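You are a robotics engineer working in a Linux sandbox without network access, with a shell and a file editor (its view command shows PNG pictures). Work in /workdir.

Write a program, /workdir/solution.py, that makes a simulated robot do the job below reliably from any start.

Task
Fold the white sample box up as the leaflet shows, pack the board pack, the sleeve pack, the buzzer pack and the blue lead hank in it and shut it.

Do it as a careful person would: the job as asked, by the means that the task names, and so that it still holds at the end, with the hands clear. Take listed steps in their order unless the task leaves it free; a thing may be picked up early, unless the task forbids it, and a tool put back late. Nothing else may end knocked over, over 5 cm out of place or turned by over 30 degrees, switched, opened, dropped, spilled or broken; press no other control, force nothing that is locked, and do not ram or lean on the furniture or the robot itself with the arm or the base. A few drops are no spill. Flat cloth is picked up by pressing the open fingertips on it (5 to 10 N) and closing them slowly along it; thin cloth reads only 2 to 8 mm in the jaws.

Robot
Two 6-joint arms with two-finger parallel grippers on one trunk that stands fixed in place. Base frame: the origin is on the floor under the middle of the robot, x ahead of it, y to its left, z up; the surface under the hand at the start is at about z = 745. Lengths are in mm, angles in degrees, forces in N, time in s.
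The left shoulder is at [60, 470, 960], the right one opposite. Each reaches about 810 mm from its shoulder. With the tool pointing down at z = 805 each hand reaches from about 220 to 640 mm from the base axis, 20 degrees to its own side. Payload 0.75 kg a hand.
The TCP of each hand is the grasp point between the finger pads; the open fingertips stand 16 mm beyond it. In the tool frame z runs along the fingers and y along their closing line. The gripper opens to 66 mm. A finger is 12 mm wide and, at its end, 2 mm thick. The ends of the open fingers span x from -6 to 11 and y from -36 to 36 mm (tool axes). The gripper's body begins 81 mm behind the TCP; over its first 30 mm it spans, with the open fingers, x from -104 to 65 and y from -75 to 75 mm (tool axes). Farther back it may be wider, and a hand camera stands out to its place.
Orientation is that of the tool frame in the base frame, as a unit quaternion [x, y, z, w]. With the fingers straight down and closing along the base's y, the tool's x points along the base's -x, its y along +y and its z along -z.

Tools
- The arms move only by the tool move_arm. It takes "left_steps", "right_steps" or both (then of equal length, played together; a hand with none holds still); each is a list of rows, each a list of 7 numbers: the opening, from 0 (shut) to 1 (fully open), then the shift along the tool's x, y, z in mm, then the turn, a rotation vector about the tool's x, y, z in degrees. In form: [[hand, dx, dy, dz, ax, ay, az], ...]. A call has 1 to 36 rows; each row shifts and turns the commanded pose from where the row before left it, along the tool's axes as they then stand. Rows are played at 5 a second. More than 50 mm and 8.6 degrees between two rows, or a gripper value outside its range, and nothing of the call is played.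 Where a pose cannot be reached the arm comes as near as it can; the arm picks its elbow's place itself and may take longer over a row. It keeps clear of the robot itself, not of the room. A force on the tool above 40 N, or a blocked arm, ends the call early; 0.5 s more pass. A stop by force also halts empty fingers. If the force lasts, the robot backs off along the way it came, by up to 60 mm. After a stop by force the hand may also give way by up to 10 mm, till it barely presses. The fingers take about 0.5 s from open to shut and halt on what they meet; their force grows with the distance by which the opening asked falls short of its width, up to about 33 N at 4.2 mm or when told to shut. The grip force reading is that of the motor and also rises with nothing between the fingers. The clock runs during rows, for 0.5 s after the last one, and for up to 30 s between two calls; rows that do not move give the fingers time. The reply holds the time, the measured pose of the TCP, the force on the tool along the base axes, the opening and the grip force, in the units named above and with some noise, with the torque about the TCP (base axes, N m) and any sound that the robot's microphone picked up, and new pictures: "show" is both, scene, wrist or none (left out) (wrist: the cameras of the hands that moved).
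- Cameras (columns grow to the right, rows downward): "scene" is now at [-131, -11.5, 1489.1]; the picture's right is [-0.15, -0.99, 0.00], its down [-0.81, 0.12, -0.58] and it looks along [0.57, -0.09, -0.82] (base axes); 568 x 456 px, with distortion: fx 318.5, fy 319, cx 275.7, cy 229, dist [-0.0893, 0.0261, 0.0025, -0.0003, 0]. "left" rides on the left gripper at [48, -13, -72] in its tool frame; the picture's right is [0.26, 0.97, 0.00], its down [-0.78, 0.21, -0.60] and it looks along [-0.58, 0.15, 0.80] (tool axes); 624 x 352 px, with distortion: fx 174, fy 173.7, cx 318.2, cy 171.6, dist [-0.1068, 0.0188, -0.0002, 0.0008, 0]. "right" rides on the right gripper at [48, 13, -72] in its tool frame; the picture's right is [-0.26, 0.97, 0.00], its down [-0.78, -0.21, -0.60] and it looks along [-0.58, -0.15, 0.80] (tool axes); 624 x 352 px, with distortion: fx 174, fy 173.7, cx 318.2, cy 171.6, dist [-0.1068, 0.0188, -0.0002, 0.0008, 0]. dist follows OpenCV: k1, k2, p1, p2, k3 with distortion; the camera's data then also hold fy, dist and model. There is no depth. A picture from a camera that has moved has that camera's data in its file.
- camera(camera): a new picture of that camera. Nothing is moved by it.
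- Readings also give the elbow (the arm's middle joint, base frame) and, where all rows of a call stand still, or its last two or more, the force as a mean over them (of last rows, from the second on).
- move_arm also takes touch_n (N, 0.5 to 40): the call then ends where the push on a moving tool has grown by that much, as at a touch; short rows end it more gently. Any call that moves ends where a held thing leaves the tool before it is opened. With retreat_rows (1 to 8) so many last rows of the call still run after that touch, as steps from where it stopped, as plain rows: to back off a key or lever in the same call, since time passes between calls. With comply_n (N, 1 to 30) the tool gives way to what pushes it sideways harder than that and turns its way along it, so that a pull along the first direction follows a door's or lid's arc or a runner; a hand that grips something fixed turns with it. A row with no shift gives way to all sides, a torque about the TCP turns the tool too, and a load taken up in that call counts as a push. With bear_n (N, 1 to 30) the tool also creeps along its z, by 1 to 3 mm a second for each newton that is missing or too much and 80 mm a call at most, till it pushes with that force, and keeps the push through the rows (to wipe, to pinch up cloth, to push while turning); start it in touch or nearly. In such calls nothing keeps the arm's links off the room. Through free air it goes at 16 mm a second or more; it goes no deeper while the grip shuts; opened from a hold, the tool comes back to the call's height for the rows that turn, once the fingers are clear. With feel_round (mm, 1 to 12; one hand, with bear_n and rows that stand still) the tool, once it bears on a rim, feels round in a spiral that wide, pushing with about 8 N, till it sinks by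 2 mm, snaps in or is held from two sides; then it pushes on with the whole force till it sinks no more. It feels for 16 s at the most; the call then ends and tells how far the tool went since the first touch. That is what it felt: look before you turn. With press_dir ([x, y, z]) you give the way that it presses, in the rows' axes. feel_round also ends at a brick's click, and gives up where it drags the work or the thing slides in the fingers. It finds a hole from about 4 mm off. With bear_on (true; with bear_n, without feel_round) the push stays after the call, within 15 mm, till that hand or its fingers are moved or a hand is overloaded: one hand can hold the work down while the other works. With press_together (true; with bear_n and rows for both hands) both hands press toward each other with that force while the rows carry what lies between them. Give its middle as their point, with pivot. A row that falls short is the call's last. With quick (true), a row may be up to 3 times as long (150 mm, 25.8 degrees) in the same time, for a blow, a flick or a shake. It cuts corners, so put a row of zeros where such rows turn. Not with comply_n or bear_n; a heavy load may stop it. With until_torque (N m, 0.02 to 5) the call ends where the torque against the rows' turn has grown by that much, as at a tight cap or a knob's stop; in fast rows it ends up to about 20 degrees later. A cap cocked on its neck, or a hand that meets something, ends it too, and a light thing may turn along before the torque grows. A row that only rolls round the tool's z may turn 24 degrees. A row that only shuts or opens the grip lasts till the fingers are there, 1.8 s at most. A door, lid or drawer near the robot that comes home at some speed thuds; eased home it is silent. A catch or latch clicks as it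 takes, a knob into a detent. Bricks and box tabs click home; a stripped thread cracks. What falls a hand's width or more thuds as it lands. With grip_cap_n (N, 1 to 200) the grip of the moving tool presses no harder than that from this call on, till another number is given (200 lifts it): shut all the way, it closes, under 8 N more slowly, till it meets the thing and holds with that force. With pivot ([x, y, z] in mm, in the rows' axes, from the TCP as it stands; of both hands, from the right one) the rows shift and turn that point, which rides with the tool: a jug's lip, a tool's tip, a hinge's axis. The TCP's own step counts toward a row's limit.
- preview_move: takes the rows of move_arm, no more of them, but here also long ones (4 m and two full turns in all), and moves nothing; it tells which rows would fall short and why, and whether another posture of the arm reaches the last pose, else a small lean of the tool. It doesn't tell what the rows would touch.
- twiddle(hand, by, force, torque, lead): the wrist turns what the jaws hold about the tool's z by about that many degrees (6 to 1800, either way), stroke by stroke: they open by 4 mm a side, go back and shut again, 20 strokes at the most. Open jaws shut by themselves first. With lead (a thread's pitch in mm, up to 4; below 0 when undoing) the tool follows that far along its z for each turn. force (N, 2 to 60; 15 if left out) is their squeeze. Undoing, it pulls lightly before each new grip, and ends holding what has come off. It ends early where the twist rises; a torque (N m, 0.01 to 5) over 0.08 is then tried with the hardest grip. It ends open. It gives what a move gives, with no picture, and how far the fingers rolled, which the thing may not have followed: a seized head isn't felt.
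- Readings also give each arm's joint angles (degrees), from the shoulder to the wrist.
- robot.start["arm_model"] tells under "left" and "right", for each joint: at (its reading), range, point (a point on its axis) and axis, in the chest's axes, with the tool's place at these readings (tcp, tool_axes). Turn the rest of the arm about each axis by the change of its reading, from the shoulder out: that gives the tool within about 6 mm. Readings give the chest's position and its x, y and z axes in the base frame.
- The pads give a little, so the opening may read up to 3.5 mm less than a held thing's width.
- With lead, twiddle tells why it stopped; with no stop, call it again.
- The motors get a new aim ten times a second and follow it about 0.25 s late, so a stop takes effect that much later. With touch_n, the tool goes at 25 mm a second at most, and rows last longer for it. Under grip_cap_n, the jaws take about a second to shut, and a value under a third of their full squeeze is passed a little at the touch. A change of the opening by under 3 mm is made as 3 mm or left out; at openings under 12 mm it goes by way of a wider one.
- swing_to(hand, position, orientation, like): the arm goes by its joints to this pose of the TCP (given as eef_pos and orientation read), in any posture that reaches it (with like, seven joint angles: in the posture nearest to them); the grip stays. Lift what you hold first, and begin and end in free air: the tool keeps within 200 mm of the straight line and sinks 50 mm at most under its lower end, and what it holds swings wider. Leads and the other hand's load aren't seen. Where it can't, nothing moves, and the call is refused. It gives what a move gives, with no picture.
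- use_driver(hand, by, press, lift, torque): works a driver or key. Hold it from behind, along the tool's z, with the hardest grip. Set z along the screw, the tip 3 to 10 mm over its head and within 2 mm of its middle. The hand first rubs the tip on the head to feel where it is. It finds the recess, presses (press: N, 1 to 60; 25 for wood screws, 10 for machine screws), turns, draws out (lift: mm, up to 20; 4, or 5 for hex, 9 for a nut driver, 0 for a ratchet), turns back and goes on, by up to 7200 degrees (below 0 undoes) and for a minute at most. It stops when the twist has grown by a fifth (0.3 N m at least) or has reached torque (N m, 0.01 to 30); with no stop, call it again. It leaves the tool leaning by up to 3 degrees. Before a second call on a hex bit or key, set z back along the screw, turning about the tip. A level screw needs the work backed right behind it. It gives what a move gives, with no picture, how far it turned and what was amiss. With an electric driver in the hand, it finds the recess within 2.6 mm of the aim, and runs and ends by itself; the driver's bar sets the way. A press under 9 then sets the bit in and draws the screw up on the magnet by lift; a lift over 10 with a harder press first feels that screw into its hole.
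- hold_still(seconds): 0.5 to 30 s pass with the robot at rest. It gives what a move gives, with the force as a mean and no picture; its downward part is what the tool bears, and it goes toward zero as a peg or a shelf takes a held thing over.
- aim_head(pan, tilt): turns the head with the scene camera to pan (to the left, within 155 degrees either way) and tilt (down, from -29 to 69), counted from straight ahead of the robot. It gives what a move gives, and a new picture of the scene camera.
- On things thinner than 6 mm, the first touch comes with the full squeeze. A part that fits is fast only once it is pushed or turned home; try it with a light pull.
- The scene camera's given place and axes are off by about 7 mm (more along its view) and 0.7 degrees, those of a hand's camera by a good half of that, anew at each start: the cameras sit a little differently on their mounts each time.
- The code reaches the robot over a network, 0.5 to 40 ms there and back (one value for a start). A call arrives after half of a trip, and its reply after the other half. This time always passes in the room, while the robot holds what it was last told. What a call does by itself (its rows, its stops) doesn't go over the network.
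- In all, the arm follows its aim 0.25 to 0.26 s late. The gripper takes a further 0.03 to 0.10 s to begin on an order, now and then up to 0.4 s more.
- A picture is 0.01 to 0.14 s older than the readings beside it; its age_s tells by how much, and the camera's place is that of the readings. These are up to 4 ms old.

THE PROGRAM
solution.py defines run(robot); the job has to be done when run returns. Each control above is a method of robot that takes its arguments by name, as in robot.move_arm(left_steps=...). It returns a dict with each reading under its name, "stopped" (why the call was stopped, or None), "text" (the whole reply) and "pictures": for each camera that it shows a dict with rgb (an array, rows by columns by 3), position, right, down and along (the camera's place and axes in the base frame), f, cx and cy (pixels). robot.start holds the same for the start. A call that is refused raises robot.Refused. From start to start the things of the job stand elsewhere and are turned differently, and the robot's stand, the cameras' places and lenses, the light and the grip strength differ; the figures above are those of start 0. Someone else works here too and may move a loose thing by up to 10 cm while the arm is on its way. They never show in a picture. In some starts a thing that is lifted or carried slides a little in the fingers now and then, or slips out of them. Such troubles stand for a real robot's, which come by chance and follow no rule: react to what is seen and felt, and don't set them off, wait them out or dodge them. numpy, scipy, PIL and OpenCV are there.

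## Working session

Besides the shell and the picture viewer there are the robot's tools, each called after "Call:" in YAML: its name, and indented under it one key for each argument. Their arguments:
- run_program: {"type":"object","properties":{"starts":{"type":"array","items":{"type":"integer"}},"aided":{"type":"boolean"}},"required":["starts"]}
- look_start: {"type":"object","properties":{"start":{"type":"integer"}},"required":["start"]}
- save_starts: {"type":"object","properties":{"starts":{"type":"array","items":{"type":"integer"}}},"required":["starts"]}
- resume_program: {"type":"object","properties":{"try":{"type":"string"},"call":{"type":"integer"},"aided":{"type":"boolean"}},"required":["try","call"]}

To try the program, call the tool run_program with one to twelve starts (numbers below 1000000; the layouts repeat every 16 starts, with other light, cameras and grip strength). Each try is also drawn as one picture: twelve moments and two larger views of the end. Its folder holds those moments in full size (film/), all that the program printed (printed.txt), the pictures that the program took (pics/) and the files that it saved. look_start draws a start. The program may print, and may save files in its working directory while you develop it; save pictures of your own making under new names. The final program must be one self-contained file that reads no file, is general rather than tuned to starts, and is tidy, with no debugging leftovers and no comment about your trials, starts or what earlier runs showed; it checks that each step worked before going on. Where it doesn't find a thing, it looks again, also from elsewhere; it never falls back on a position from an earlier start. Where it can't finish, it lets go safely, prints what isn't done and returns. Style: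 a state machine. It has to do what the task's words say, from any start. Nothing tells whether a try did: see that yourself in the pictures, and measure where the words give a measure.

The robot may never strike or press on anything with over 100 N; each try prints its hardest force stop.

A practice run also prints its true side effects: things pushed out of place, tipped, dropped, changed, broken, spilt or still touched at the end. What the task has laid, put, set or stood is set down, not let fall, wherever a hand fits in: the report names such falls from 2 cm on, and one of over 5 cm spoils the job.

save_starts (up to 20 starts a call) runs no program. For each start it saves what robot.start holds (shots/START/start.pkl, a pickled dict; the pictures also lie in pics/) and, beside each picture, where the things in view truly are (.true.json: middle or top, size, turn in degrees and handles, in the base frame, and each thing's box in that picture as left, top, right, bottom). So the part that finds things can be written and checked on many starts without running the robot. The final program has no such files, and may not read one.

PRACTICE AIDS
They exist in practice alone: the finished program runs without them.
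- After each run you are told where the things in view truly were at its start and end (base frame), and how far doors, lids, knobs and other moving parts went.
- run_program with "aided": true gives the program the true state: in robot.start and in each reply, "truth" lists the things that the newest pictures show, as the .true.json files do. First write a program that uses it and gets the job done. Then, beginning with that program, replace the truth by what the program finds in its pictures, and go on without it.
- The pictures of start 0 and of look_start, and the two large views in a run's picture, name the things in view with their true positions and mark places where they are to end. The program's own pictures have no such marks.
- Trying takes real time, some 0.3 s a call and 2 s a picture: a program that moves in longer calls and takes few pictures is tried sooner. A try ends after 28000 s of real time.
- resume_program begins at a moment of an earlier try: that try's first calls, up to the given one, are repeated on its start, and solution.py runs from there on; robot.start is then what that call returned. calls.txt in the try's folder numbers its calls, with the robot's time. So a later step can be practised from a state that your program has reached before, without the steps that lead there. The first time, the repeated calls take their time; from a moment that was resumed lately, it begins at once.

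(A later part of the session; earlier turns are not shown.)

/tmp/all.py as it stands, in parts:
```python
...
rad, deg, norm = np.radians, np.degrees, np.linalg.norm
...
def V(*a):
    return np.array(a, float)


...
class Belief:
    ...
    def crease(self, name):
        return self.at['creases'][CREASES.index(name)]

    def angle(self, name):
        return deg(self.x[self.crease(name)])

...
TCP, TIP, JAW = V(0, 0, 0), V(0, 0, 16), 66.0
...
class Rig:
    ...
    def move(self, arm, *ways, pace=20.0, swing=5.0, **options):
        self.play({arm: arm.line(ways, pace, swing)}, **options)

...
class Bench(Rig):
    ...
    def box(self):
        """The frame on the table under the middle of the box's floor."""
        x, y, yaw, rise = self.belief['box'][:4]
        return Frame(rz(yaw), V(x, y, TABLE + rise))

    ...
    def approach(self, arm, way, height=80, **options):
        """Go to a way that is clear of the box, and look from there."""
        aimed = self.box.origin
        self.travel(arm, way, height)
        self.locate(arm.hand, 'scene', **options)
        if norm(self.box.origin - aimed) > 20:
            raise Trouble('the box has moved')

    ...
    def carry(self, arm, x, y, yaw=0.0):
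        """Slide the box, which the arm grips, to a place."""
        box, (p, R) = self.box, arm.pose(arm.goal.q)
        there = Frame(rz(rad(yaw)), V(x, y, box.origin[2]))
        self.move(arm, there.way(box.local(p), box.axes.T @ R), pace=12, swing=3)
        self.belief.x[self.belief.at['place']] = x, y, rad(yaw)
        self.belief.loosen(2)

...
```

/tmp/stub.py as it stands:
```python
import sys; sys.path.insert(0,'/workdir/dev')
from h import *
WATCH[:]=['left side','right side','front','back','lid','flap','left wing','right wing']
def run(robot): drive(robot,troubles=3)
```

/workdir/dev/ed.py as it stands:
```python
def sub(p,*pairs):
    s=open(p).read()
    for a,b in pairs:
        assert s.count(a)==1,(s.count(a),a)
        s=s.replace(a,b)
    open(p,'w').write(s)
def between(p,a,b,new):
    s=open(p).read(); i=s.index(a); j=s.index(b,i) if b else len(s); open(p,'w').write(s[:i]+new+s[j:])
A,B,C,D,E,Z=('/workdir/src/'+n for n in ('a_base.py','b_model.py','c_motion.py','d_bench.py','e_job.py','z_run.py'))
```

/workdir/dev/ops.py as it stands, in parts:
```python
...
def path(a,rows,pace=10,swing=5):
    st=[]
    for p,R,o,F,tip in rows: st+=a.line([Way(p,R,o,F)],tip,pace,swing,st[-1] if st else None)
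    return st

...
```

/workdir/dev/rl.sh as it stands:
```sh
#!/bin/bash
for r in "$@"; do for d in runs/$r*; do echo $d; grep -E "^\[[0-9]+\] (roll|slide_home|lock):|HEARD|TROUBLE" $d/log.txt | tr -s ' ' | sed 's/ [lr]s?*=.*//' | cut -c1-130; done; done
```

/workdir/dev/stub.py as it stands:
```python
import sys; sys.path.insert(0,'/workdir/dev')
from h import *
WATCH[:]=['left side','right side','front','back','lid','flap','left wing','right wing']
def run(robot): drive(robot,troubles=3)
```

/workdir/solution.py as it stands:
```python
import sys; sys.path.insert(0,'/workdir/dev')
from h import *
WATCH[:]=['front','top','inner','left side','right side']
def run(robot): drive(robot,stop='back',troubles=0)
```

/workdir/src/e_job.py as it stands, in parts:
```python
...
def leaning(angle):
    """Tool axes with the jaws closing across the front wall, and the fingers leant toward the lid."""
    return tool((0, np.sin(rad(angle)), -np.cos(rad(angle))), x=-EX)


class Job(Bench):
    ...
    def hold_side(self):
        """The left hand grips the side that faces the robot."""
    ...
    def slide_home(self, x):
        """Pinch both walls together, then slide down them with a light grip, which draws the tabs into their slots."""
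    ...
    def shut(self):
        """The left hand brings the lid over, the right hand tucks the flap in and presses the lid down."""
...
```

Call:
resume_program:
  try: "059_start27"
  call: 213
  aided: true

```text
start 27: the program ran to its end; ended at 573 s after 22 calls; force stops 0; side effects: kit box left side is still touched; picture: runs/064_start27/film.png
truly, at the start (base frame, mm): white sample box middle [311.0, 161.0, 746.0], turned -6.0 degrees; board pack middle [300.0, -140.0, 755.0], turned -152.0 degrees; white sample box inside top [311.0, 163.0, 748.0], turned -6.0 degrees; sleeve pack middle [296.0, -253.0, 754.0], turned -88.0 degrees; buzzer pack middle [500.0, -17.0, 754.0], turned 178.0 degrees; blue lead hank middle [473.0, -139.0, 755.0], turned -177.0 degrees; white sample box back wall middle [322.0, 265.0, 746.0], turned to -0.0 degrees (shut 90.0, open 0.0); white sample box front wall middle [300.0, 57.0, 746.0], turned to -0.0 degrees (shut 90.0, open 0.0); white sample box right side middle [422.0, 149.0, 746.0], turned to -0.0 degrees (shut 90.0, open 0.0); white sample box left side middle [199.0, 173.0, 746.0], turned to -0.0 degrees (shut 90.0, open 0.0); white sample box wall top middle [297.0, 28.0, 746.0], turned to -0.0 degrees (shut 90.0, open 0.0); white sample box right back ear middle [433.0, 253.0, 746.0], turned to 0.0 degrees (shut 90.0, open 0.0); white sample box inner wall middle [294.0, 0.0, 746.0], turned to -0.0 degrees (shut 90.0, open 0.0); white sample box right front ear middle [411.0, 45.0, 746.0], turned to -0.0 degrees (shut 90.0, open 0.0); white sample box left back ear middle [210.0, 277.0, 746.0], turned to 0.0 degrees (shut 90.0, open 0.0); white sample box left front ear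 middle [188.0, 69.0, 746.0], turned to -0.0 degrees (shut 90.0, open 0.0)
truly, at the end (base frame, mm): white sample box middle [375.0, 17.0, 747.0], turned -1.0 degrees; board pack middle [365.0, -324.0, 755.0], turned 180.0 degrees; white sample box inside top [375.0, 19.0, 748.0], turned -1.0 degrees; sleeve pack middle [296.0, -253.0, 754.0], turned -88.0 degrees; buzzer pack middle [295.0, -379.0, 754.0], turned 179.0 degrees; blue lead hank middle [397.0, -207.0, 755.0], turned -180.0 degrees; white sample box left side middle [288.0, 19.0, 772.0], turned to 89.8 degrees (shut 90.0, open 0.0); white sample box left back ear middle [318.0, 96.0, 772.0], turned to 86.0 degrees (shut 90.0, open 0.0); white sample box wall top middle [374.0, -59.0, 798.0], turned to 79.8 degrees (shut 90.0, open 0.0); white sample box inner wall middle [374.0, -55.0, 774.0], turned to 99.2 degrees (shut 90.0, open 0.0); white sample box front wall middle [374.0, -62.0, 772.0], turned to 89.5 degrees (shut 90.0, open 0.0); white sample box left front ear middle [317.0, -58.0, 772.0], turned to 89.6 degrees (shut 90.0, open 0.0); white sample box back wall middle [376.0, 122.0, 747.0], turned to -0.1 degrees (shut 90.0, open 0.0); white sample box right side middle [461.0, 16.0, 772.0], turned to 90.0 degrees (shut 90.0, open 0.0); white sample box right back ear middle [434.0, 94.0, 772.0], turned to 87.3 degrees (shut 90.0, open 0.0); white sample box left lid wing middle [276.0, 226.0, 747.0], turned to 0.9 degrees (shut 90.0, open 0.0)
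truly, parts that move: white sample box back wall turns from 90 (shut) to 0 (open) degrees: -0 at the start, -0.5 to 2.6 on the way, -0.1 at the end; white sample box front wall turns from 90 (shut) to 0 (open) degrees: -0 at the start, -0 to 90.5 on the way, 89.5 at the end; white sample box right side turns from 90 (shut) to 0 (open) degrees: -0 at the start, -0 to 90 on the way, 90 at the end; white sample box left side turns from 90 (shut) to 0 (open) degrees: -0 at the start, -0 to 91.5 on the way, 89.8 at the end; white sample box wall top turns from 90 (shut) to 0 (open) degrees: -0 at the start, -0 to 96.6 on the way, 79.8 at the end; white sample box right back ear turns from 90 (shut) to 0 (open) degrees: 0 at the start, 0 to 87.4 on the way, 87.3 at the end; white sample box inner wall turns from 90 (shut) to 0 (open) degrees: -0 at the start, -0 to 112.9 on the way, 99.2 at the end; white sample box right front ear turns from 90 (shut) to 0 (open) degrees: -0 at the start, -0 to -0 on the way, -0 at the end
ended at back t 573 calls 235 real 26
```

Call:
resume_program:
  try: "059_start31"
  call: 206
  aided: true

```text
start 31: the program ran to its end; ended at 557 s after 23 calls; force stops 0; side effects: kit box left side is still touched; picture: runs/065_start31/film.png
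truly, at the start (base frame, mm): white sample box middle [452.0, 112.0, 746.0], turned 4.0 degrees; board pack middle [315.0, -329.0, 755.0], turned 121.0 degrees; white sample box inside top [452.0, 114.0, 748.0], turned 4.0 degrees; sleeve pack middle [332.0, -136.0, 754.0], turned 131.0 degrees; buzzer pack middle [436.0, -151.0, 754.0], turned -129.0 degrees; blue lead hank middle [548.0, -141.0, 755.0], turned 2.0 degrees; white sample box left front ear middle [347.0, 1.0, 746.0], turned to -0.0 degrees (shut 90.0, open 0.0); white sample box left side middle [340.0, 105.0, 746.0], turned to 0.0 degrees (shut 90.0, open 0.0); white sample box front wall middle [459.0, 8.0, 746.0], turned to -0.0 degrees (shut 90.0, open 0.0); white sample box wall top middle [461.0, -21.0, 746.0], turned to -0.0 degrees (shut 90.0, open 0.0); white sample box inner wall middle [462.0, -49.0, 746.0], turned to -0.0 degrees (shut 90.0, open 0.0); white sample box left back ear middle [334.0, 209.0, 746.0], turned to 0.0 degrees (shut 90.0, open 0.0); white sample box back wall middle [446.0, 217.0, 746.0], turned to -0.0 degrees (shut 90.0, open 0.0); white sample box right front ear middle [571.0, 15.0, 746.0], turned to -0.0 degrees (shut 90.0, open 0.0); white sample box right side middle [564.0, 120.0, 746.0], turned to 0.0 degrees (shut 90.0, open 0.0); white sample box left lid wing middle [338.0, 313.0, 746.0], turned to 0.0 degrees (shut 90.0, open 0.0)
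truly, at the end (base frame, mm): white sample box middle [378.0, 26.0, 747.0], turned 1.0 degrees; board pack middle [315.0, -329.0, 755.0], turned 121.0 degrees; white sample box inside top [378.0, 28.0, 748.0], turned 1.0 degrees; sleeve pack middle [396.0, -278.0, 754.0], turned -179.0 degrees; buzzer pack middle [312.0, -233.0, 754.0], turned -179.0 degrees; blue lead hank middle [404.0, -373.0, 755.0], turned 1.0 degrees; white sample box left side middle [292.0, 25.0, 772.0], turned to 90.6 degrees (shut 90.0, open 0.0); white sample box left back ear middle [319.0, 103.0, 772.0], turned to 86.0 degrees (shut 90.0, open 0.0); white sample box wall top middle [379.0, -50.0, 798.0], turned to 79.2 degrees (shut 90.0, open 0.0); white sample box inner wall middle [379.0, -46.0, 774.0], turned to 99.9 degrees (shut 90.0, open 0.0); white sample box front wall middle [379.0, -53.0, 772.0], turned to 89.6 degrees (shut 90.0, open 0.0); white sample box left front ear middle [322.0, -51.0, 772.0], turned to 89.6 degrees (shut 90.0, open 0.0); white sample box back wall middle [376.0, 131.0, 747.0], turned to 0.1 degrees (shut 90.0, open 0.0); white sample box right side middle [464.0, 28.0, 772.0], turned to 90.1 degrees (shut 90.0, open 0.0); white sample box right back ear middle [435.0, 104.0, 772.0], turned to 87.0 degrees (shut 90.0, open 0.0); white sample box left lid wing middle [273.0, 232.0, 747.0], turned to 1.0 degrees (shut 90.0, open 0.0)
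truly, parts that move: white sample box left front ear turns from 90 (shut) to 0 (open) degrees: -0 at the start, -0 to 90 on the way, 89.6 at the end; white sample box left side turns from 90 (shut) to 0 (open) degrees: 0 at the start, 0 to 91.7 on the way, 90.6 at the end; white sample box front wall turns from 90 (shut) to 0 (open) degrees: -0 at the start, -0 to 90.5 on the way, 89.6 at the end; white sample box wall top turns from 90 (shut) to 0 (open) degrees: -0 at the start, -0 to 97.2 on the way, 79.2 at the end; white sample box inner wall turns from 90 (shut) to 0 (open) degrees: -0 at the start, -0 to 110.5 on the way, 99.9 at the end; white sample box left back ear turns from 90 (shut) to 0 (open) degrees: 0 at the start, 0 to 86.1 on the way, 86 at the end; white sample box back wall turns from 90 (shut) to 0 (open) degrees: -0 at the start, -0 to 3 on the way, 0.1 at the end; white sample box right front ear turns from 90 (shut) to 0 (open) degrees: -0 at the start, -0 to 90.1 on the way, 89.6 at the end
ended at back t 557 calls 229 real 29
```

```bash
cd /workdir && dev/rl.sh 064 065
```

```text
runs/064_start27
[221] roll:1456 r [ 7.9 -203.5 94.3] lag [ 2.1 -1.5 0.7] o 0.0 F 11 fw=45 top=47 in=15
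[222] roll:1456 SEE right (150, 21) [375.8 23.1 0.3] err [1.6 4.1 1. ] fw=40/45 top=56/47 in=58/15
[223] roll:1472 r [ -5.8 -67.4 61.5] lag [ 5.8 -4.1 -1. ] o 50.0 F 9 fw=90 top=47 in=15
[224] roll:1474 r [ -4.4 -55.8 47.2] lag [ 4.4 -5.2 -0.2] o 46.2 F 20 fw=90 top=70 in=20
[225] roll:1476 r [ -2.9 -67.1 28.2] lag [ 2.9 -0.4 -0.7] o 42.9 F 19 fw=88 top=97 in=43
[226] roll:1478 r [ 0.8 -73.3 23.1] lag [-0.8 -2.5 -8.1] o 8.4 F 19 fw=90 top=67 in=113
[227] roll:1480 r [ 0.7 -73.3 23.2] lag [-0.7 -2.5 -8.2] o 8.7 F 14 fw=90 top=67 in=113
[228] roll:1481 r [ 0.6 -73.6 33.6] lag [-0.6 -2.2 -7.6] o 8.7 F 6 fw=90 top=68 in=112
[229] slide_home:1488 r [ 0.5 -73.8 33.4] lag [-0.5 -2. -7.4] o 8.4 F 13 fw=90 top=69 in=112
[230] slide_home:1491 r [ 0.8 -73.9 34.1] lag [-0.8 -1.9 -8.1] o 8.7 F 12 fw=90 top=68 in=111
 HEARD 231 click, click
[231] slide_home:1492 r [ -1.8 -76.6 21.4] lag [ 1.8 0.8 -1.4] o 8.9 F 18 fw=90 top=80 in=100
[232] slide_home:1493 r [ -2.1 -74.5 93.9] lag [ 2.1 -1.3 1.1] o 24.5 F 8 fw=90 top=80 in=99
[233] slide_home:1494 SEE right (101, 0) [376.5 25. 0.3] err [1.7 7.8 1.1] fw=87/90 top=79/80 in=101/99
runs/065_start31
[213] roll:1456 r [ 9.1 -204.5 94.3] lag [ 0.9 -0.5 0.7] o 0.0 F 11 fw=49 top=23 in=1
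[214] roll:1456 SEE right (106, 1) [378.2 24.7 0.3] err [ 0.1 -3.3 -0.5] fw=50/49 top=12/23 in=11/1
[215] roll:1472 r [ -2.9 -67.5 63.7] lag [ 2.9 -4. -3.2] o 49.6 F 10 fw=90 top=29 in=3
[216] roll:1474 r [ -2.1 -56.6 48.6] lag [ 2.1 -4.4 -1.6] o 45.5 F 20 fw=90 top=75 in=11
[217] roll:1476 r [ -1.6 -67.7 28.8] lag [ 1.6 0.2 -1.3] o 43.7 F 18 fw=88 top=97 in=40
[218] roll:1478 r [ 1.7 -74.2 23.3] lag [-1.7 -1.6 -8.3] o 10.6 F 15 fw=90 top=70 in=106
[219] roll:1480 r [ 2. -74.5 23.4] lag [-2. -1.3 -8.4] o 10.2 F 2 fw=90 top=70 in=107
[220] roll:1481 r [ 3.7 -72.8 36.7] lag [ -3.7 -3. -10.7] o 10.2 F 8 fw=90 top=70 in=107
[221] slide_home:1488 r [ 3.8 -73.6 36.8] lag [ -3.8 -2.2 -10.8] o 8.5 F 10 fw=90 top=70 in=110
[222] slide_home:1491 r [ 3.6 -73.8 36.9] lag [ -3.6 -2. -10.9] o 9.0 F 11 fw=90 top=70 in=110
[223] slide_home:1492 r [ 0.7 -76.5 22.4] lag [-0.7 0.7 -2.4] o 8.8 F 14 fw=90 top=75 in=105
[224] slide_home:1491 r [ 0.7 -76.5 22.3] lag [-0.7 0.7 -2.3] o 8.5 F 15 fw=90 top=75 in=105
 HEARD 225 click, click
[225] slide_home:1492 r [ 0.7 -76.2 21.5] lag [-0.7 0.4 -7.5] o 8.7 F 22 fw=90 top=80 in=101
[226] slide_home:1493 r [ -0. -74.8 94.2] lag [ 0. -1. 0.8] o 24.6 F 7 fw=90 top=79 in=100
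[227] slide_home:1494 SEE right (87, 0) [379. 23.8 0.5] err [ 0.6 -2.4 -0.5] fw=88/90 top=79/79 in=101/100
```

```bash
cd /workdir && cat > /tmp/e.py <<'EOF'
import sys; sys.path.insert(0,'dev')
from ed import *
between(E,"    def roll(self):","    def slide_home(","""    def astride(self, upper, lower, forward=0.0, down=0.0):
        \"\"\"The right hand's way with its two fingertips at these (y, z) in the box's middle plane.\"\"\"
        upper, lower = V(0, *upper), V(0, *lower)
        gap = upper - lower
        return self.box.way((upper + lower) / 2, leaning(deg(np.arctan2(gap[2], gap[1]))), min(JAW, norm(gap)),
                            (0, forward, -down))

    def roll(self):
        \"\"\"One finger keeps the front wall up while the other turns the inner wall over and down.\"\"\"
        arm, astride, front = self.right, self.astride, self.belief.angle('front')
        if not 20 <= front < 80:
            return 'front' if front < 20 else 'lock'
        self.hold_side()
        self.carry(self.left, self.work_x, 25)
        self.approach(arm, self.box.way((0, -205, 95), leaning(40), 0), 95)
        box, self.heard = self.box, ''

        def way(angle, radius, lean, opening):
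            a = rad(angle)
            normal = V(0, np.cos(a), -np.sin(a))
            point = V(0, -76 + radius * np.sin(a), 52 + radius * np.cos(a)) - 4.5 * normal
            return box.way(point, leaning(lean), opening, 4 * normal, V(0, opening / 2, 16))

        if self.belief.angle('top') + self.belief.angle('inner') < 15:
            # The fingertips keep to the inner wall's face, since they would catch in a crease.
            sweep = [(130, front - 11)] + [(80, angle) for angle in np.linspace(front - 11, 86, 6)]
            self.move(arm, *[box.way((0, -79 - r * np.cos(rad(a)), r * np.sin(rad(a)))) for r, a in sweep], pace=10)
            self.move(arm, way(15, 31, 40, 0), way(35, 36, 30, 0), way(60, 36, 20, 20), way(75, 36, 12, 40),
                      way(90, 36, 8, 50), pace=8)
        else:
            self.move(arm, astride((-180, 90), (-201, 45)), astride((-119, 73), (-140, 28)),
                      astride((-89, 73), (-110, 28), 1), astride((-61, 83), (-82, 38), 4), pace=10)
            self.move(arm, astride((-48, 74), (-82, 38), 4, 1), astride((-40, 56), (-82, 38), 4, 3), pace=8)
        self.move(arm, astride((-41, 47), (-88, 44), 1, 4), astride((-43, 37), (-90, 37), 0, 4),
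                  astride((-46, 26), (-89, 29), -1, 4), pace=6)
        # The inner wall's edge drags on the floor, and jams unless it is pushed low down.
        self.move(arm, astride((-52, 17), (-86, 22), -1, 2), astride((-60, 12), (-83, 16)),
                  box.way((0, -75.8, 15), leaning(0), 0, 0), pace=6)
        self.slide_home(0)
        return 'lock'

""")
between(E,"""    def astride(self, upper, lower, forward=0.0, down=0.0):
        \"\"\"The right hand's way with one fingertip on the lid""","    def shut(self):","")
EOF
python3 /tmp/e.py; cp dev/stub.py solution.py; sed -i "s/WATCH\[:\]=.*/WATCH[:]=['front','top','inner','back','lid','flap','left side','right side']/" solution.py; python3 dev/dryrun.py 0,3,12 2>&1 | tail -30
```

```text
layout 0
   drag:1005 {'r mount-leaflet': 10}
   drag:1006 {'r mount-leaflet': 6}
   fold_over:1181 {'l rail-table': 11, 'l rail-floor': 10}
   fold_over:1181 {'l rail-floor': 12}
   pin:1311 {'r mount-table': 11}
   fold_ear:1401 {'l mount-r cam': 5}
   release:1317 {'r mount-table': 11}
   flap:1598 {'l mount-right wing': 6}
   flap:1598 {'l mount-right wing': 6}
   shut:1684 {'l rail-flap': 2, 'l cam-lid': 2, 'l rail-lid': 2, 'l mount-lid': 1, 'l body-lid': 1, 'l mount-right wing': 1, 'l body-flap': 1}
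layout 3
   fold_over:1181 {'l rail-table': 11, 'l rail-floor': 10}
   pin:1311 {'r mount-table': 11}
   fold_ear:1401 {'l mount-r cam': 5}
   release:1317 {'r mount-table': 11}
   flap:1598 {'l mount-right wing': 6}
   flap:1598 {'l mount-right wing': 6}
   shut:1684 {'l rail-flap': 2, 'l cam-lid': 2, 'l rail-lid': 2, 'l mount-lid': 1, 'l body-lid': 1, 'l mount-right wing': 1, 'l body-flap': 1}
layout 12
   fold_over:1181 {'l rail-floor': 12}
   fold_over:1181 {'l rail-table': 11, 'l rail-floor': 10}
   pin:1311 {'r mount-table': 11}
   fold_ear:1401 {'l mount-r cam': 5}
   release:1317 {'r mount-table': 11}
   flap:1598 {'l mount-right wing': 6}
   flap:1598 {'l mount-right wing': 6}
   shut:1684 {'l rail-flap': 2, 'l cam-lid': 2, 'l rail-lid': 2, 'l mount-lid': 1, 'l body-lid': 1, 'l mount-right wing': 1, 'l body-flap': 1}
```

Call:
run_program:
  starts: [100,101,102,103,104,105,106,107,108,109,110,111]
  aided: true

```text
start 100: the program ran to its end; ended at 830 s after 325 calls; force stops 0; side effects: none; picture: runs/066_start100/film.png
truly, at the start (base frame, mm): white sample box middle [375.0, 219.0, 746.0], turned 20.0 degrees; board pack middle [312.0, -40.0, 755.0], turned 61.0 degrees; white sample box inside top [375.0, 220.0, 748.0], turned 20.0 degrees; sleeve pack middle [549.0, -122.0, 754.0], turned 86.0 degrees; buzzer pack middle [477.0, -52.0, 754.0], turned -164.0 degrees; blue lead hank middle [338.0, -173.0, 755.0], turned -64.0 degrees; white sample box left front ear middle [307.0, 81.0, 746.0], turned to -0.0 degrees (shut 90.0, open 0.0); white sample box left side middle [270.0, 180.0, 746.0], turned to 0.0 degrees (shut 90.0, open 0.0); white sample box front wall middle [412.0, 121.0, 746.0], turned to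 -0.0 degrees (shut 90.0, open 0.0); white sample box inner wall middle [432.0, 67.0, 746.0], turned to -0.0 degrees (shut 90.0, open 0.0); white sample box wall top middle [422.0, 93.0, 746.0], turned to -0.0 degrees (shut 90.0, open 0.0); white sample box left back ear middle [234.0, 277.0, 746.0], turned to 0.0 degrees (shut 90.0, open 0.0); white sample box back wall middle [339.0, 317.0, 746.0], turned to -0.0 degrees (shut 90.0, open 0.0); white sample box right front ear middle [517.0, 159.0, 746.0], turned to -0.0 degrees (shut 90.0, open 0.0); white sample box right side middle [480.0, 258.0, 746.0], turned to -0.0 degrees (shut 90.0, open 0.0); white sample box right back ear middle [444.0, 356.0, 746.0], turned to 0.0 degrees (shut 90.0, open 0.0)
truly, at the end (base frame, mm): white sample box middle [372.0, -20.0, 746.0], turned -1.0 degrees; board pack middle [411.0, 9.0, 758.0], turned -1.0 degrees; white sample box inside top [372.0, -18.0, 748.0], turned -1.0 degrees; sleeve pack middle [337.0, 12.0, 757.0], turned -1.0 degrees; buzzer pack middle [419.0, -46.0, 757.0], turned -178.0 degrees; blue lead hank middle [334.0, -46.0, 758.0], turned -1.0 degrees; white sample box wall top middle [371.0, -96.0, 798.0], turned to 77.6 degrees (shut 90.0, open 0.0); white sample box left front ear middle [313.0, -95.0, 772.0], turned to 89.6 degrees (shut 90.0, open 0.0); white sample box front wall middle [371.0, -99.0, 772.0], turned to 89.6 degrees (shut 90.0, open 0.0); white sample box inner wall middle [371.0, -92.0, 774.0], turned to 101.4 degrees (shut 90.0, open 0.0); white sample box left back ear middle [315.0, 57.0, 772.0], turned to 89.4 degrees (shut 90.0, open 0.0); white sample box back wall middle [373.0, 60.0, 772.0], turned to 87.6 degrees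 (shut 90.0, open 0.0)
truly, parts that move: white sample box left front ear turns from 90 (shut) to 0 (open) degrees: -0 at the start, -57.8 to 141.4 on the way, 89.6 at the end; white sample box left side turns from 90 (shut) to 0 (open) degrees: 0 at the start, 0 to 154.4 on the way, 89.6 at the end; white sample box front wall turns from 90 (shut) to 0 (open) degrees: -0 at the start, -3.3 to 90 on the way, 89.6 at the end; white sample box inner wall turns from 90 (shut) to 0 (open) degrees: -0 at the start, -0 to 110.1 on the way, 101.4 at the end; white sample box wall top turns from 90 (shut) to 0 (open) degrees: -0 at the start, -0.2 to 89.9 on the way, 77.6 at the end; white sample box left back ear turns from 90 (shut) to 0 (open) degrees: 0 at the start, -57.8 to 145.4 on the way, 89.4 at the end; white sample box back wall turns from 90 (shut) to 0 (open) degrees: -0 at the start, -1.3 to 90.5 on the way, 87.6 at the end; white sample box right front ear turns from 90 (shut) to 0 (open) degrees: -0 at the start, -48.8 to 148.6 on the way, 89.6 at the end
ended at finished t 830 calls 325 real 502

start 101: the program ran to its end; ended at 799 s after 308 calls; force stops 0; side effects: none; picture: runs/066_start101/film.png
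truly, at the start (base frame, mm): white sample box middle [328.0, 86.0, 746.0], turned 12.0 degrees; board pack middle [330.0, -187.0, 755.0], turned 115.0 degrees; white sample box inside top [327.0, 88.0, 748.0], turned 12.0 degrees; sleeve pack middle [494.0, -329.0, 754.0], turned 46.0 degrees; buzzer pack middle [497.0, -119.0, 754.0], turned -140.0 degrees; blue lead hank middle [318.0, -301.0, 755.0], turned -18.0 degrees; white sample box left side middle [218.0, 63.0, 746.0], turned to 0.0 degrees (shut 90.0, open 0.0); white sample box front wall middle [350.0, -16.0, 746.0], turned to -0.0 degrees (shut 90.0, open 0.0); white sample box left front ear middle [240.0, -40.0, 746.0], turned to -0.0 degrees (shut 90.0, open 0.0); white sample box wall top middle [356.0, -44.0, 746.0], turned to -0.0 degrees (shut 90.0, open 0.0); white sample box inner wall middle [362.0, -72.0, 746.0], turned to -0.0 degrees (shut 90.0, open 0.0); white sample box back wall middle [306.0, 189.0, 746.0], turned to -0.0 degrees (shut 90.0, open 0.0); white sample box left back ear middle [197.0, 165.0, 746.0], turned to 0.0 degrees (shut 90.0, open 0.0); white sample box right side middle [437.0, 110.0, 746.0], turned to -0.0 degrees (shut 90.0, open 0.0); white sample box right front ear middle [459.0, 7.0, 746.0], turned to -0.0 degrees (shut 90.0, open 0.0); white sample box right back ear middle [416.0, 212.0, 746.0], turned to 0.0 degrees (shut 90.0, open 0.0)
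truly, at the end (base frame, mm): white sample box middle [376.0, -19.0, 746.0], turned -1.0 degrees; board pack middle [416.0, 10.0, 758.0], turned 178.0 degrees; white sample box inside top [376.0, -17.0, 748.0], turned -1.0 degrees; sleeve pack middle [342.0, 13.0, 757.0], turned 0.0 degrees; buzzer pack middle [421.0, -44.0, 757.0], turned 179.0 degrees; blue lead hank middle [341.0, -44.0, 758.0], turned 0.0 degrees; white sample box wall top middle [376.0, -95.0, 798.0], turned to 77.6 degrees (shut 90.0, open 0.0); white sample box left front ear middle [318.0, -94.0, 772.0], turned to 89.6 degrees (shut 90.0, open 0.0); white sample box front wall middle [376.0, -98.0, 772.0], turned to 89.6 degrees (shut 90.0, open 0.0); white sample box inner wall middle [376.0, -91.0, 774.0], turned to 101.4 degrees (shut 90.0, open 0.0); white sample box left back ear middle [319.0, 58.0, 772.0], turned to 89.5 degrees (shut 90.0, open 0.0); white sample box back wall middle [377.0, 61.0, 772.0], turned to 87.6 degrees (shut 90.0, open 0.0)
truly, parts that move: white sample box left side turns from 90 (shut) to 0 (open) degrees: 0 at the start, 0 to 152.9 on the way, 89.9 at the end; white sample box front wall turns from 90 (shut) to 0 (open) degrees: -0 at the start, -1.8 to 90 on the way, 89.6 at the end; white sample box left front ear turns from 90 (shut) to 0 (open) degrees: -0 at the start, -52.6 to 142.8 on the way, 89.6 at the end; white sample box wall top turns from 90 (shut) to 0 (open) degrees: -0 at the start, -0.2 to 87.7 on the way, 77.6 at the end; white sample box inner wall turns from 90 (shut) to 0 (open) degrees: -0 at the start, -0 to 110 on the way, 101.4 at the end; white sample box back wall turns from 90 (shut) to 0 (open) degrees: -0 at the start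, -1.6 to 90.5 on the way, 87.6 at the end; white sample box left back ear turns from 90 (shut) to 0 (open) degrees: 0 at the start, -52.6 to 143.1 on the way, 89.5 at the end; white sample box right side turns from 90 (shut) to 0 (open) degrees: -0 at the start, -0 to 150.1 on the way, 89.9 at the end
ended at finished t 799 calls 308 real 492

start 102: the program ran to its end; ended at 852 s after 332 calls; force stops 0; side effects: none; picture: runs/066_start102/film.png
truly, at the start (base frame, mm): white sample box middle [463.0, 254.0, 746.0], turned 30.0 degrees; board pack middle [422.0, -187.0, 755.0], turned -51.0 degrees; white sample box inside top [462.0, 255.0, 748.0], turned 30.0 degrees; sleeve pack middle [350.0, -21.0, 754.0], turned 14.0 degrees; buzzer pack middle [475.0, -27.0, 754.0], turned -137.0 degrees; blue lead hank middle [601.0, -42.0, 755.0], turned -11.0 degrees; white sample box left side middle [366.0, 197.0, 746.0], turned to 0.0 degrees (shut 90.0, open 0.0); white sample box left back ear middle [314.0, 287.0, 746.0], turned to 0.0 degrees (shut 90.0, open 0.0); white sample box left front ear middle [419.0, 107.0, 746.0], turned to -0.0 degrees (shut 90.0, open 0.0); white sample box back wall middle [410.0, 344.0, 746.0], turned to -0.0 degrees (shut 90.0, open 0.0); white sample box front wall middle [516.0, 163.0, 746.0], turned to -0.0 degrees (shut 90.0, open 0.0); white sample box left lid wing middle [270.0, 382.0, 746.0], turned to 0.0 degrees (shut 90.0, open 0.0); white sample box wall top middle [530.0, 139.0, 746.0], turned to -0.0 degrees (shut 90.0, open 0.0); white sample box lid middle [360.0, 430.0, 746.0], turned to -0.0 degrees (shut 90.0, open 0.0); white sample box inner wall middle [545.0, 114.0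, 746.0], turned to -0.0 degrees (shut 90.0, open 0.0); white sample box right side middle [560.0, 311.0, 746.0], turned to -0.0 degrees (shut 90.0, open 0.0)
truly, at the end (base frame, mm): white sample box middle [376.0, -23.0, 746.0], turned -1.0 degrees; board pack middle [414.0, 4.0, 758.0], turned 1.0 degrees; white sample box inside top [376.0, -21.0, 748.0], turned -1.0 degrees; sleeve pack middle [340.0, 6.0, 757.0], turned -2.0 degrees; buzzer pack middle [425.0, -49.0, 757.0], turned -179.0 degrees; blue lead hank middle [339.0, -50.0, 758.0], turned 0.0 degrees; white sample box wall top middle [376.0, -99.0, 798.0], turned to 79.8 degrees (shut 90.0, open 0.0); white sample box left front ear middle [318.0, -98.0, 772.0], turned to 89.6 degrees (shut 90.0, open 0.0); white sample box front wall middle [376.0, -102.0, 772.0], turned to 89.5 degrees (shut 90.0, open 0.0); white sample box inner wall middle [376.0, -95.0, 774.0], turned to 99.3 degrees (shut 90.0, open 0.0); white sample box left back ear middle [319.0, 54.0, 772.0], turned to 89.4 degrees (shut 90.0, open 0.0); white sample box back wall middle [377.0, 57.0, 772.0], turned to 87.6 degrees (shut 90.0, open 0.0)
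truly, parts that move: white sample box left side turns from 90 (shut) to 0 (open) degrees: 0 at the start, 0 to 154 on the way, 89.6 at the end; white sample box left back ear turns from 90 (shut) to 0 (open) degrees: 0 at the start, -56.3 to 145 on the way, 89.4 at the end; white sample box left front ear turns from 90 (shut) to 0 (open) degrees: -0 at the start, -56.4 to 139.9 on the way, 89.6 at the end; white sample box back wall turns from 90 (shut) to 0 (open) degrees: -0 at the start, -1.2 to 90.5 on the way, 87.6 at the end; white sample box front wall turns from 90 (shut) to 0 (open) degrees: -0 at the start, -3.8 to 90 on the way, 89.5 at the end; white sample box left lid wing turns from 90 (shut) to 0 (open) degrees: 0 at the start, 0 to 147.5 on the way, 88 at the end; white sample box wall top turns from 90 (shut) to 0 (open) degrees: -0 at the start, -0.2 to 91.6 on the way, 79.8 at the end; white sample box lid turns from 90 (shut) to 0 (open) degrees: -0 at the start, -1.1 to 94.3 on the way, 94.3 at the end
ended at finished t 852 calls 332 real 511

start 103: the program ran to its end; ended at 824 s after 317 calls; force stops 0; side effects: none; picture: runs/066_start103/film.png
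truly, at the start (base frame, mm): white sample box middle [449.0, 90.0, 746.0], turned -29.0 degrees; board pack middle [575.0, -375.0, 755.0], turned 55.0 degrees; white sample box inside top [450.0, 92.0, 748.0], turned -29.0 degrees; sleeve pack middle [345.0, -306.0, 754.0], turned 106.0 degrees; buzzer pack middle [543.0, -116.0, 754.0], turned 150.0 degrees; blue lead hank middle [551.0, -270.0, 755.0], turned -45.0 degrees; white sample box left side middle [351.0, 145.0, 746.0], turned to -0.0 degrees (shut 90.0, open 0.0); white sample box left front ear middle [300.0, 54.0, 746.0], turned to -0.0 degrees (shut 90.0, open 0.0); white sample box front wall middle [398.0, -1.0, 746.0], turned to -0.0 degrees (shut 90.0, open 0.0); white sample box wall top middle [384.0, -26.0, 746.0], turned to -0.0 degrees (shut 90.0, open 0.0); white sample box inner wall middle [370.0, -51.0, 746.0], turned to -0.0 degrees (shut 90.0, open 0.0); white sample box left back ear middle [403.0, 236.0, 746.0], turned to 0.0 degrees (shut 90.0, open 0.0); white sample box back wall middle [501.0, 181.0, 746.0], turned to -0.0 degrees (shut 90.0, open 0.0); white sample box right side middle [547.0, 35.0, 746.0], turned to 0.0 degrees (shut 90.0, open 0.0); white sample box right front ear middle [495.0, -56.0, 746.0], turned to -0.0 degrees (shut 90.0, open 0.0); white sample box left lid wing middle [463.0, 321.0, 746.0], turned to 0.0 degrees (shut 90.0, open 0.0)
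truly, at the end (base frame, mm): white sample box middle [380.0, -25.0, 746.0], turned -2.0 degrees; board pack middle [418.0, 5.0, 758.0], turned -2.0 degrees; white sample box inside top [380.0, -23.0, 748.0], turned -2.0 degrees; sleeve pack middle [344.0, 5.0, 757.0], turned 178.0 degrees; buzzer pack middle [419.0, -52.0, 757.0], turned 179.0 degrees; blue lead hank middle [342.0, -48.0, 758.0], turned -1.0 degrees; white sample box wall top middle [377.0, -101.0, 798.0], turned to 78.9 degrees (shut 90.0, open 0.0); white sample box left front ear middle [319.0, -98.0, 772.0], turned to 89.6 degrees (shut 90.0, open 0.0); white sample box front wall middle [377.0, -104.0, 772.0], turned to 89.6 degrees (shut 90.0, open 0.0); white sample box inner wall middle [377.0, -97.0, 774.0], turned to 100.2 degrees (shut 90.0, open 0.0); white sample box left back ear middle [325.0, 53.0, 772.0], turned to 89.5 degrees (shut 90.0, open 0.0); white sample box back wall middle [383.0, 55.0, 772.0], turned to 87.6 degrees (shut 90.0, open 0.0)
truly, parts that move: white sample box left side turns from 90 (shut) to 0 (open) degrees: -0 at the start, -0 to 152.8 on the way, 89.8 at the end; white sample box left front ear turns from 90 (shut) to 0 (open) degrees: -0 at the start, -51.9 to 141.9 on the way, 89.6 at the end; white sample box front wall turns from 90 (shut) to 0 (open) degrees: -0 at the start, -2.7 to 90 on the way, 89.6 at the end; white sample box wall top turns from 90 (shut) to 0 (open) degrees: -0 at the start, -0.2 to 92 on the way, 78.9 at the end; white sample box inner wall turns from 90 (shut) to 0 (open) degrees: -0 at the start, -0 to 109.9 on the way, 100.2 at the end; white sample box left back ear turns from 90 (shut) to 0 (open) degrees: 0 at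 the start, -51.9 to 145.7 on the way, 89.5 at the end; white sample box back wall turns from 90 (shut) to 0 (open) degrees: -0 at the start, -1.2 to 90.5 on the way, 87.6 at the end; white sample box right side turns from 90 (shut) to 0 (open) degrees: 0 at the start, 0 to 151.9 on the way, 90.3 at the end
ended at finished t 824 calls 317 real 507

start 104: the program ran to its end; ended at 817 s after 320 calls; force stops 0; side effects: none; picture: runs/066_start104/film.png
truly, at the start (base frame, mm): white sample box middle [457.0, 166.0, 746.0], turned -14.0 degrees; board pack middle [540.0, -97.0, 755.0], turned 174.0 degrees; white sample box inside top [458.0, 168.0, 748.0], turned -14.0 degrees; sleeve pack middle [388.0, -183.0, 754.0], turned -146.0 degrees; buzzer pack middle [385.0, -70.0, 754.0], turned 26.0 degrees; blue lead hank middle [543.0, -192.0, 755.0], turned 62.0 degrees; white sample box left front ear middle [323.0, 93.0, 746.0], turned to -0.0 degrees (shut 90.0, open 0.0); white sample box inner wall middle [417.0, 9.0, 746.0], turned to -0.0 degrees (shut 90.0, open 0.0); white sample box left side middle [349.0, 194.0, 746.0], turned to 0.0 degrees (shut 90.0, open 0.0); white sample box wall top middle [424.0, 37.0, 746.0], turned to -0.0 degrees (shut 90.0, open 0.0); white sample box front wall middle [431.0, 65.0, 746.0], turned to -0.0 degrees (shut 90.0, open 0.0); white sample box left back ear middle [375.0, 295.0, 746.0], turned to 0.0 degrees (shut 90.0, open 0.0); white sample box right front ear middle [540.0, 37.0, 746.0], turned to -0.0 degrees (shut 90.0, open 0.0); white sample box back wall middle [483.0, 268.0, 746.0], turned to -0.0 degrees (shut 90.0, open 0.0); white sample box right side middle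 [566.0, 139.0, 746.0], turned to 0.0 degrees (shut 90.0, open 0.0); white sample box left lid wing middle [410.0, 393.0, 746.0], turned to 0.0 degrees (shut 90.0, open 0.0)
truly, at the end (base frame, mm): white sample box middle [377.0, -16.0, 746.0], turned 0.0 degrees; board pack middle [418.0, 16.0, 758.0], turned -179.0 degrees; white sample box inside top [377.0, -15.0, 748.0], turned 0.0 degrees; sleeve pack middle [343.0, 15.0, 757.0], turned 179.0 degrees; buzzer pack middle [427.0, -39.0, 757.0], turned 2.0 degrees; white sample box wall top middle [377.0, -92.0, 798.0], turned to 78.1 degrees (shut 90.0, open 0.0); white sample box left front ear middle [319.0, -92.0, 772.0], turned to 89.6 degrees (shut 90.0, open 0.0); white sample box front wall middle [377.0, -96.0, 772.0], turned to 89.6 degrees (shut 90.0, open 0.0); white sample box inner wall middle [377.0, -88.0, 774.0], turned to 100.9 degrees (shut 90.0, open 0.0); white sample box left back ear middle [319.0, 60.0, 772.0], turned to 89.5 degrees (shut 90.0, open 0.0); white sample box back wall middle [378.0, 64.0, 772.0], turned to 87.9 degrees (shut 90.0, open 0.0); white sample box right back ear middle [435.0, 59.0, 772.0], turned to 89.5 degrees (shut 90.0, open 0.0)
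truly, parts that move: white sample box left front ear turns from 90 (shut) to 0 (open) degrees: -0 at the start, -58 to 142.7 on the way, 89.6 at the end; white sample box inner wall turns from 90 (shut) to 0 (open) degrees: -0 at the start, -0 to 111.8 on the way, 100.9 at the end; white sample box left side turns from 90 (shut) to 0 (open) degrees: 0 at the start, 0 to 154.5 on the way, 89.5 at the end; white sample box wall top turns from 90 (shut) to 0 (open) degrees: -0 at the start, -0.2 to 89.1 on the way, 78.1 at the end; white sample box front wall turns from 90 (shut) to 0 (open) degrees: -0 at the start, -3.7 to 90.1 on the way, 89.6 at the end; white sample box left back ear turns from 90 (shut) to 0 (open) degrees: 0 at the start, -57.9 to 144.6 on the way, 89.5 at the end; white sample box right front ear turns from 90 (shut) to 0 (open) degrees: -0 at the start, -55.4 to 148.2 on the way, 89.6 at the end; white sample box back wall turns from 90 (shut) to 0 (open) degrees: -0 at the start, -1.2 to 90.5 on the way, 87.9 at the end
ended at finished t 817 calls 320 real 502

start 105: the program ran to its end; ended at 799 s after 311 calls; force stops 0; side effects: none; picture: runs/066_start105/film.png
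truly, at the start (base frame, mm): white sample box middle [397.0, 111.0, 746.0], turned 10.0 degrees; board pack middle [413.0, -224.0, 755.0], turned -66.0 degrees; white sample box inside top [397.0, 113.0, 748.0], turned 10.0 degrees; sleeve pack middle [294.0, -170.0, 754.0], turned -55.0 degrees; buzzer pack middle [607.0, -234.0, 754.0], turned 81.0 degrees; blue lead hank middle [438.0, -137.0, 755.0], turned 149.0 degrees; white sample box left side middle [287.0, 91.0, 746.0], turned to -0.0 degrees (shut 90.0, open 0.0); white sample box left front ear middle [306.0, -13.0, 746.0], turned to -0.0 degrees (shut 90.0, open 0.0); white sample box front wall middle [416.0, 8.0, 746.0], turned to -0.0 degrees (shut 90.0, open 0.0); white sample box wall top middle [421.0, -21.0, 746.0], turned to -0.0 degrees (shut 90.0, open 0.0); white sample box left back ear middle [268.0, 193.0, 746.0], turned to 0.0 degrees (shut 90.0, open 0.0); white sample box inner wall middle [426.0, -49.0, 746.0], turned to -0.0 degrees (shut 90.0, open 0.0); white sample box back wall middle [378.0, 214.0, 746.0], turned to -0.0 degrees (shut 90.0, open 0.0); white sample box right side middle [507.0, 131.0, 746.0], turned to -0.0 degrees (shut 90.0, open 0.0); white sample box right front ear middle [526.0, 28.0, 746.0], turned to -0.0 degrees (shut 90.0, open 0.0); white sample box left lid wing middle [260.0, 297.0, 746.0], turned to 0.0 degrees (shut 90.0, open 0.0)
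truly, at the end (base frame, mm): white sample box middle [380.0, -20.0, 746.0], turned -1.0 degrees; board pack middle [421.0, 12.0, 758.0], turned -2.0 degrees; white sample box inside top [380.0, -18.0, 748.0], turned -1.0 degrees; sleeve pack middle [347.0, 9.0, 757.0], turned 0.0 degrees; blue lead hank middle [348.0, -45.0, 758.0], turned 179.0 degrees; white sample box wall top middle [378.0, -96.0, 798.0], turned to 79.3 degrees (shut 90.0, open 0.0); white sample box left front ear middle [321.0, -95.0, 772.0], turned to 89.6 degrees (shut 90.0, open 0.0); white sample box front wall middle [378.0, -99.0, 772.0], turned to 89.5 degrees (shut 90.0, open 0.0); white sample box inner wall middle [378.0, -92.0, 774.0], turned to 99.7 degrees (shut 90.0, open 0.0); white sample box left back ear middle [323.0, 57.0, 772.0], turned to 89.5 degrees (shut 90.0, open 0.0); white sample box back wall middle [381.0, 60.0, 772.0], turned to 88.7 degrees (shut 90.0, open 0.0); white sample box right back ear middle [439.0, 55.0, 772.0], turned to 89.5 degrees (shut 90.0, open 0.0)
truly, parts that move: white sample box left side turns from 90 (shut) to 0 (open) degrees: -0 at the start, -0 to 154 on the way, 89.5 at the end; white sample box left front ear turns from 90 (shut) to 0 (open) degrees: -0 at the start, -56.1 to 140.9 on the way, 89.6 at the end; white sample box front wall turns from 90 (shut) to 0 (open) degrees: -0 at the start, -4.5 to 90 on the way, 89.5 at the end; white sample box wall top turns from 90 (shut) to 0 (open) degrees: -0 at the start, -0.2 to 90.3 on the way, 79.3 at the end; white sample box left back ear turns from 90 (shut) to 0 (open) degrees: 0 at the start, -56 to 144 on the way, 89.5 at the end; white sample box inner wall turns from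 90 (shut) to 0 (open) degrees: -0 at the start, -0 to 106.8 on the way, 99.7 at the end; white sample box back wall turns from 90 (shut) to 0 (open) degrees: -0 at the start, -1 to 90.5 on the way, 88.7 at the end; white sample box right side turns from 90 (shut) to 0 (open) degrees: -0 at the start, -0 to 152.4 on the way, 90.2 at the end
ended at finished t 799 calls 311 real 492

start 106: the program ran to its end; ended at 878 s after 352 calls; force stops 0; side effects: none; picture: runs/066_start106/film.png
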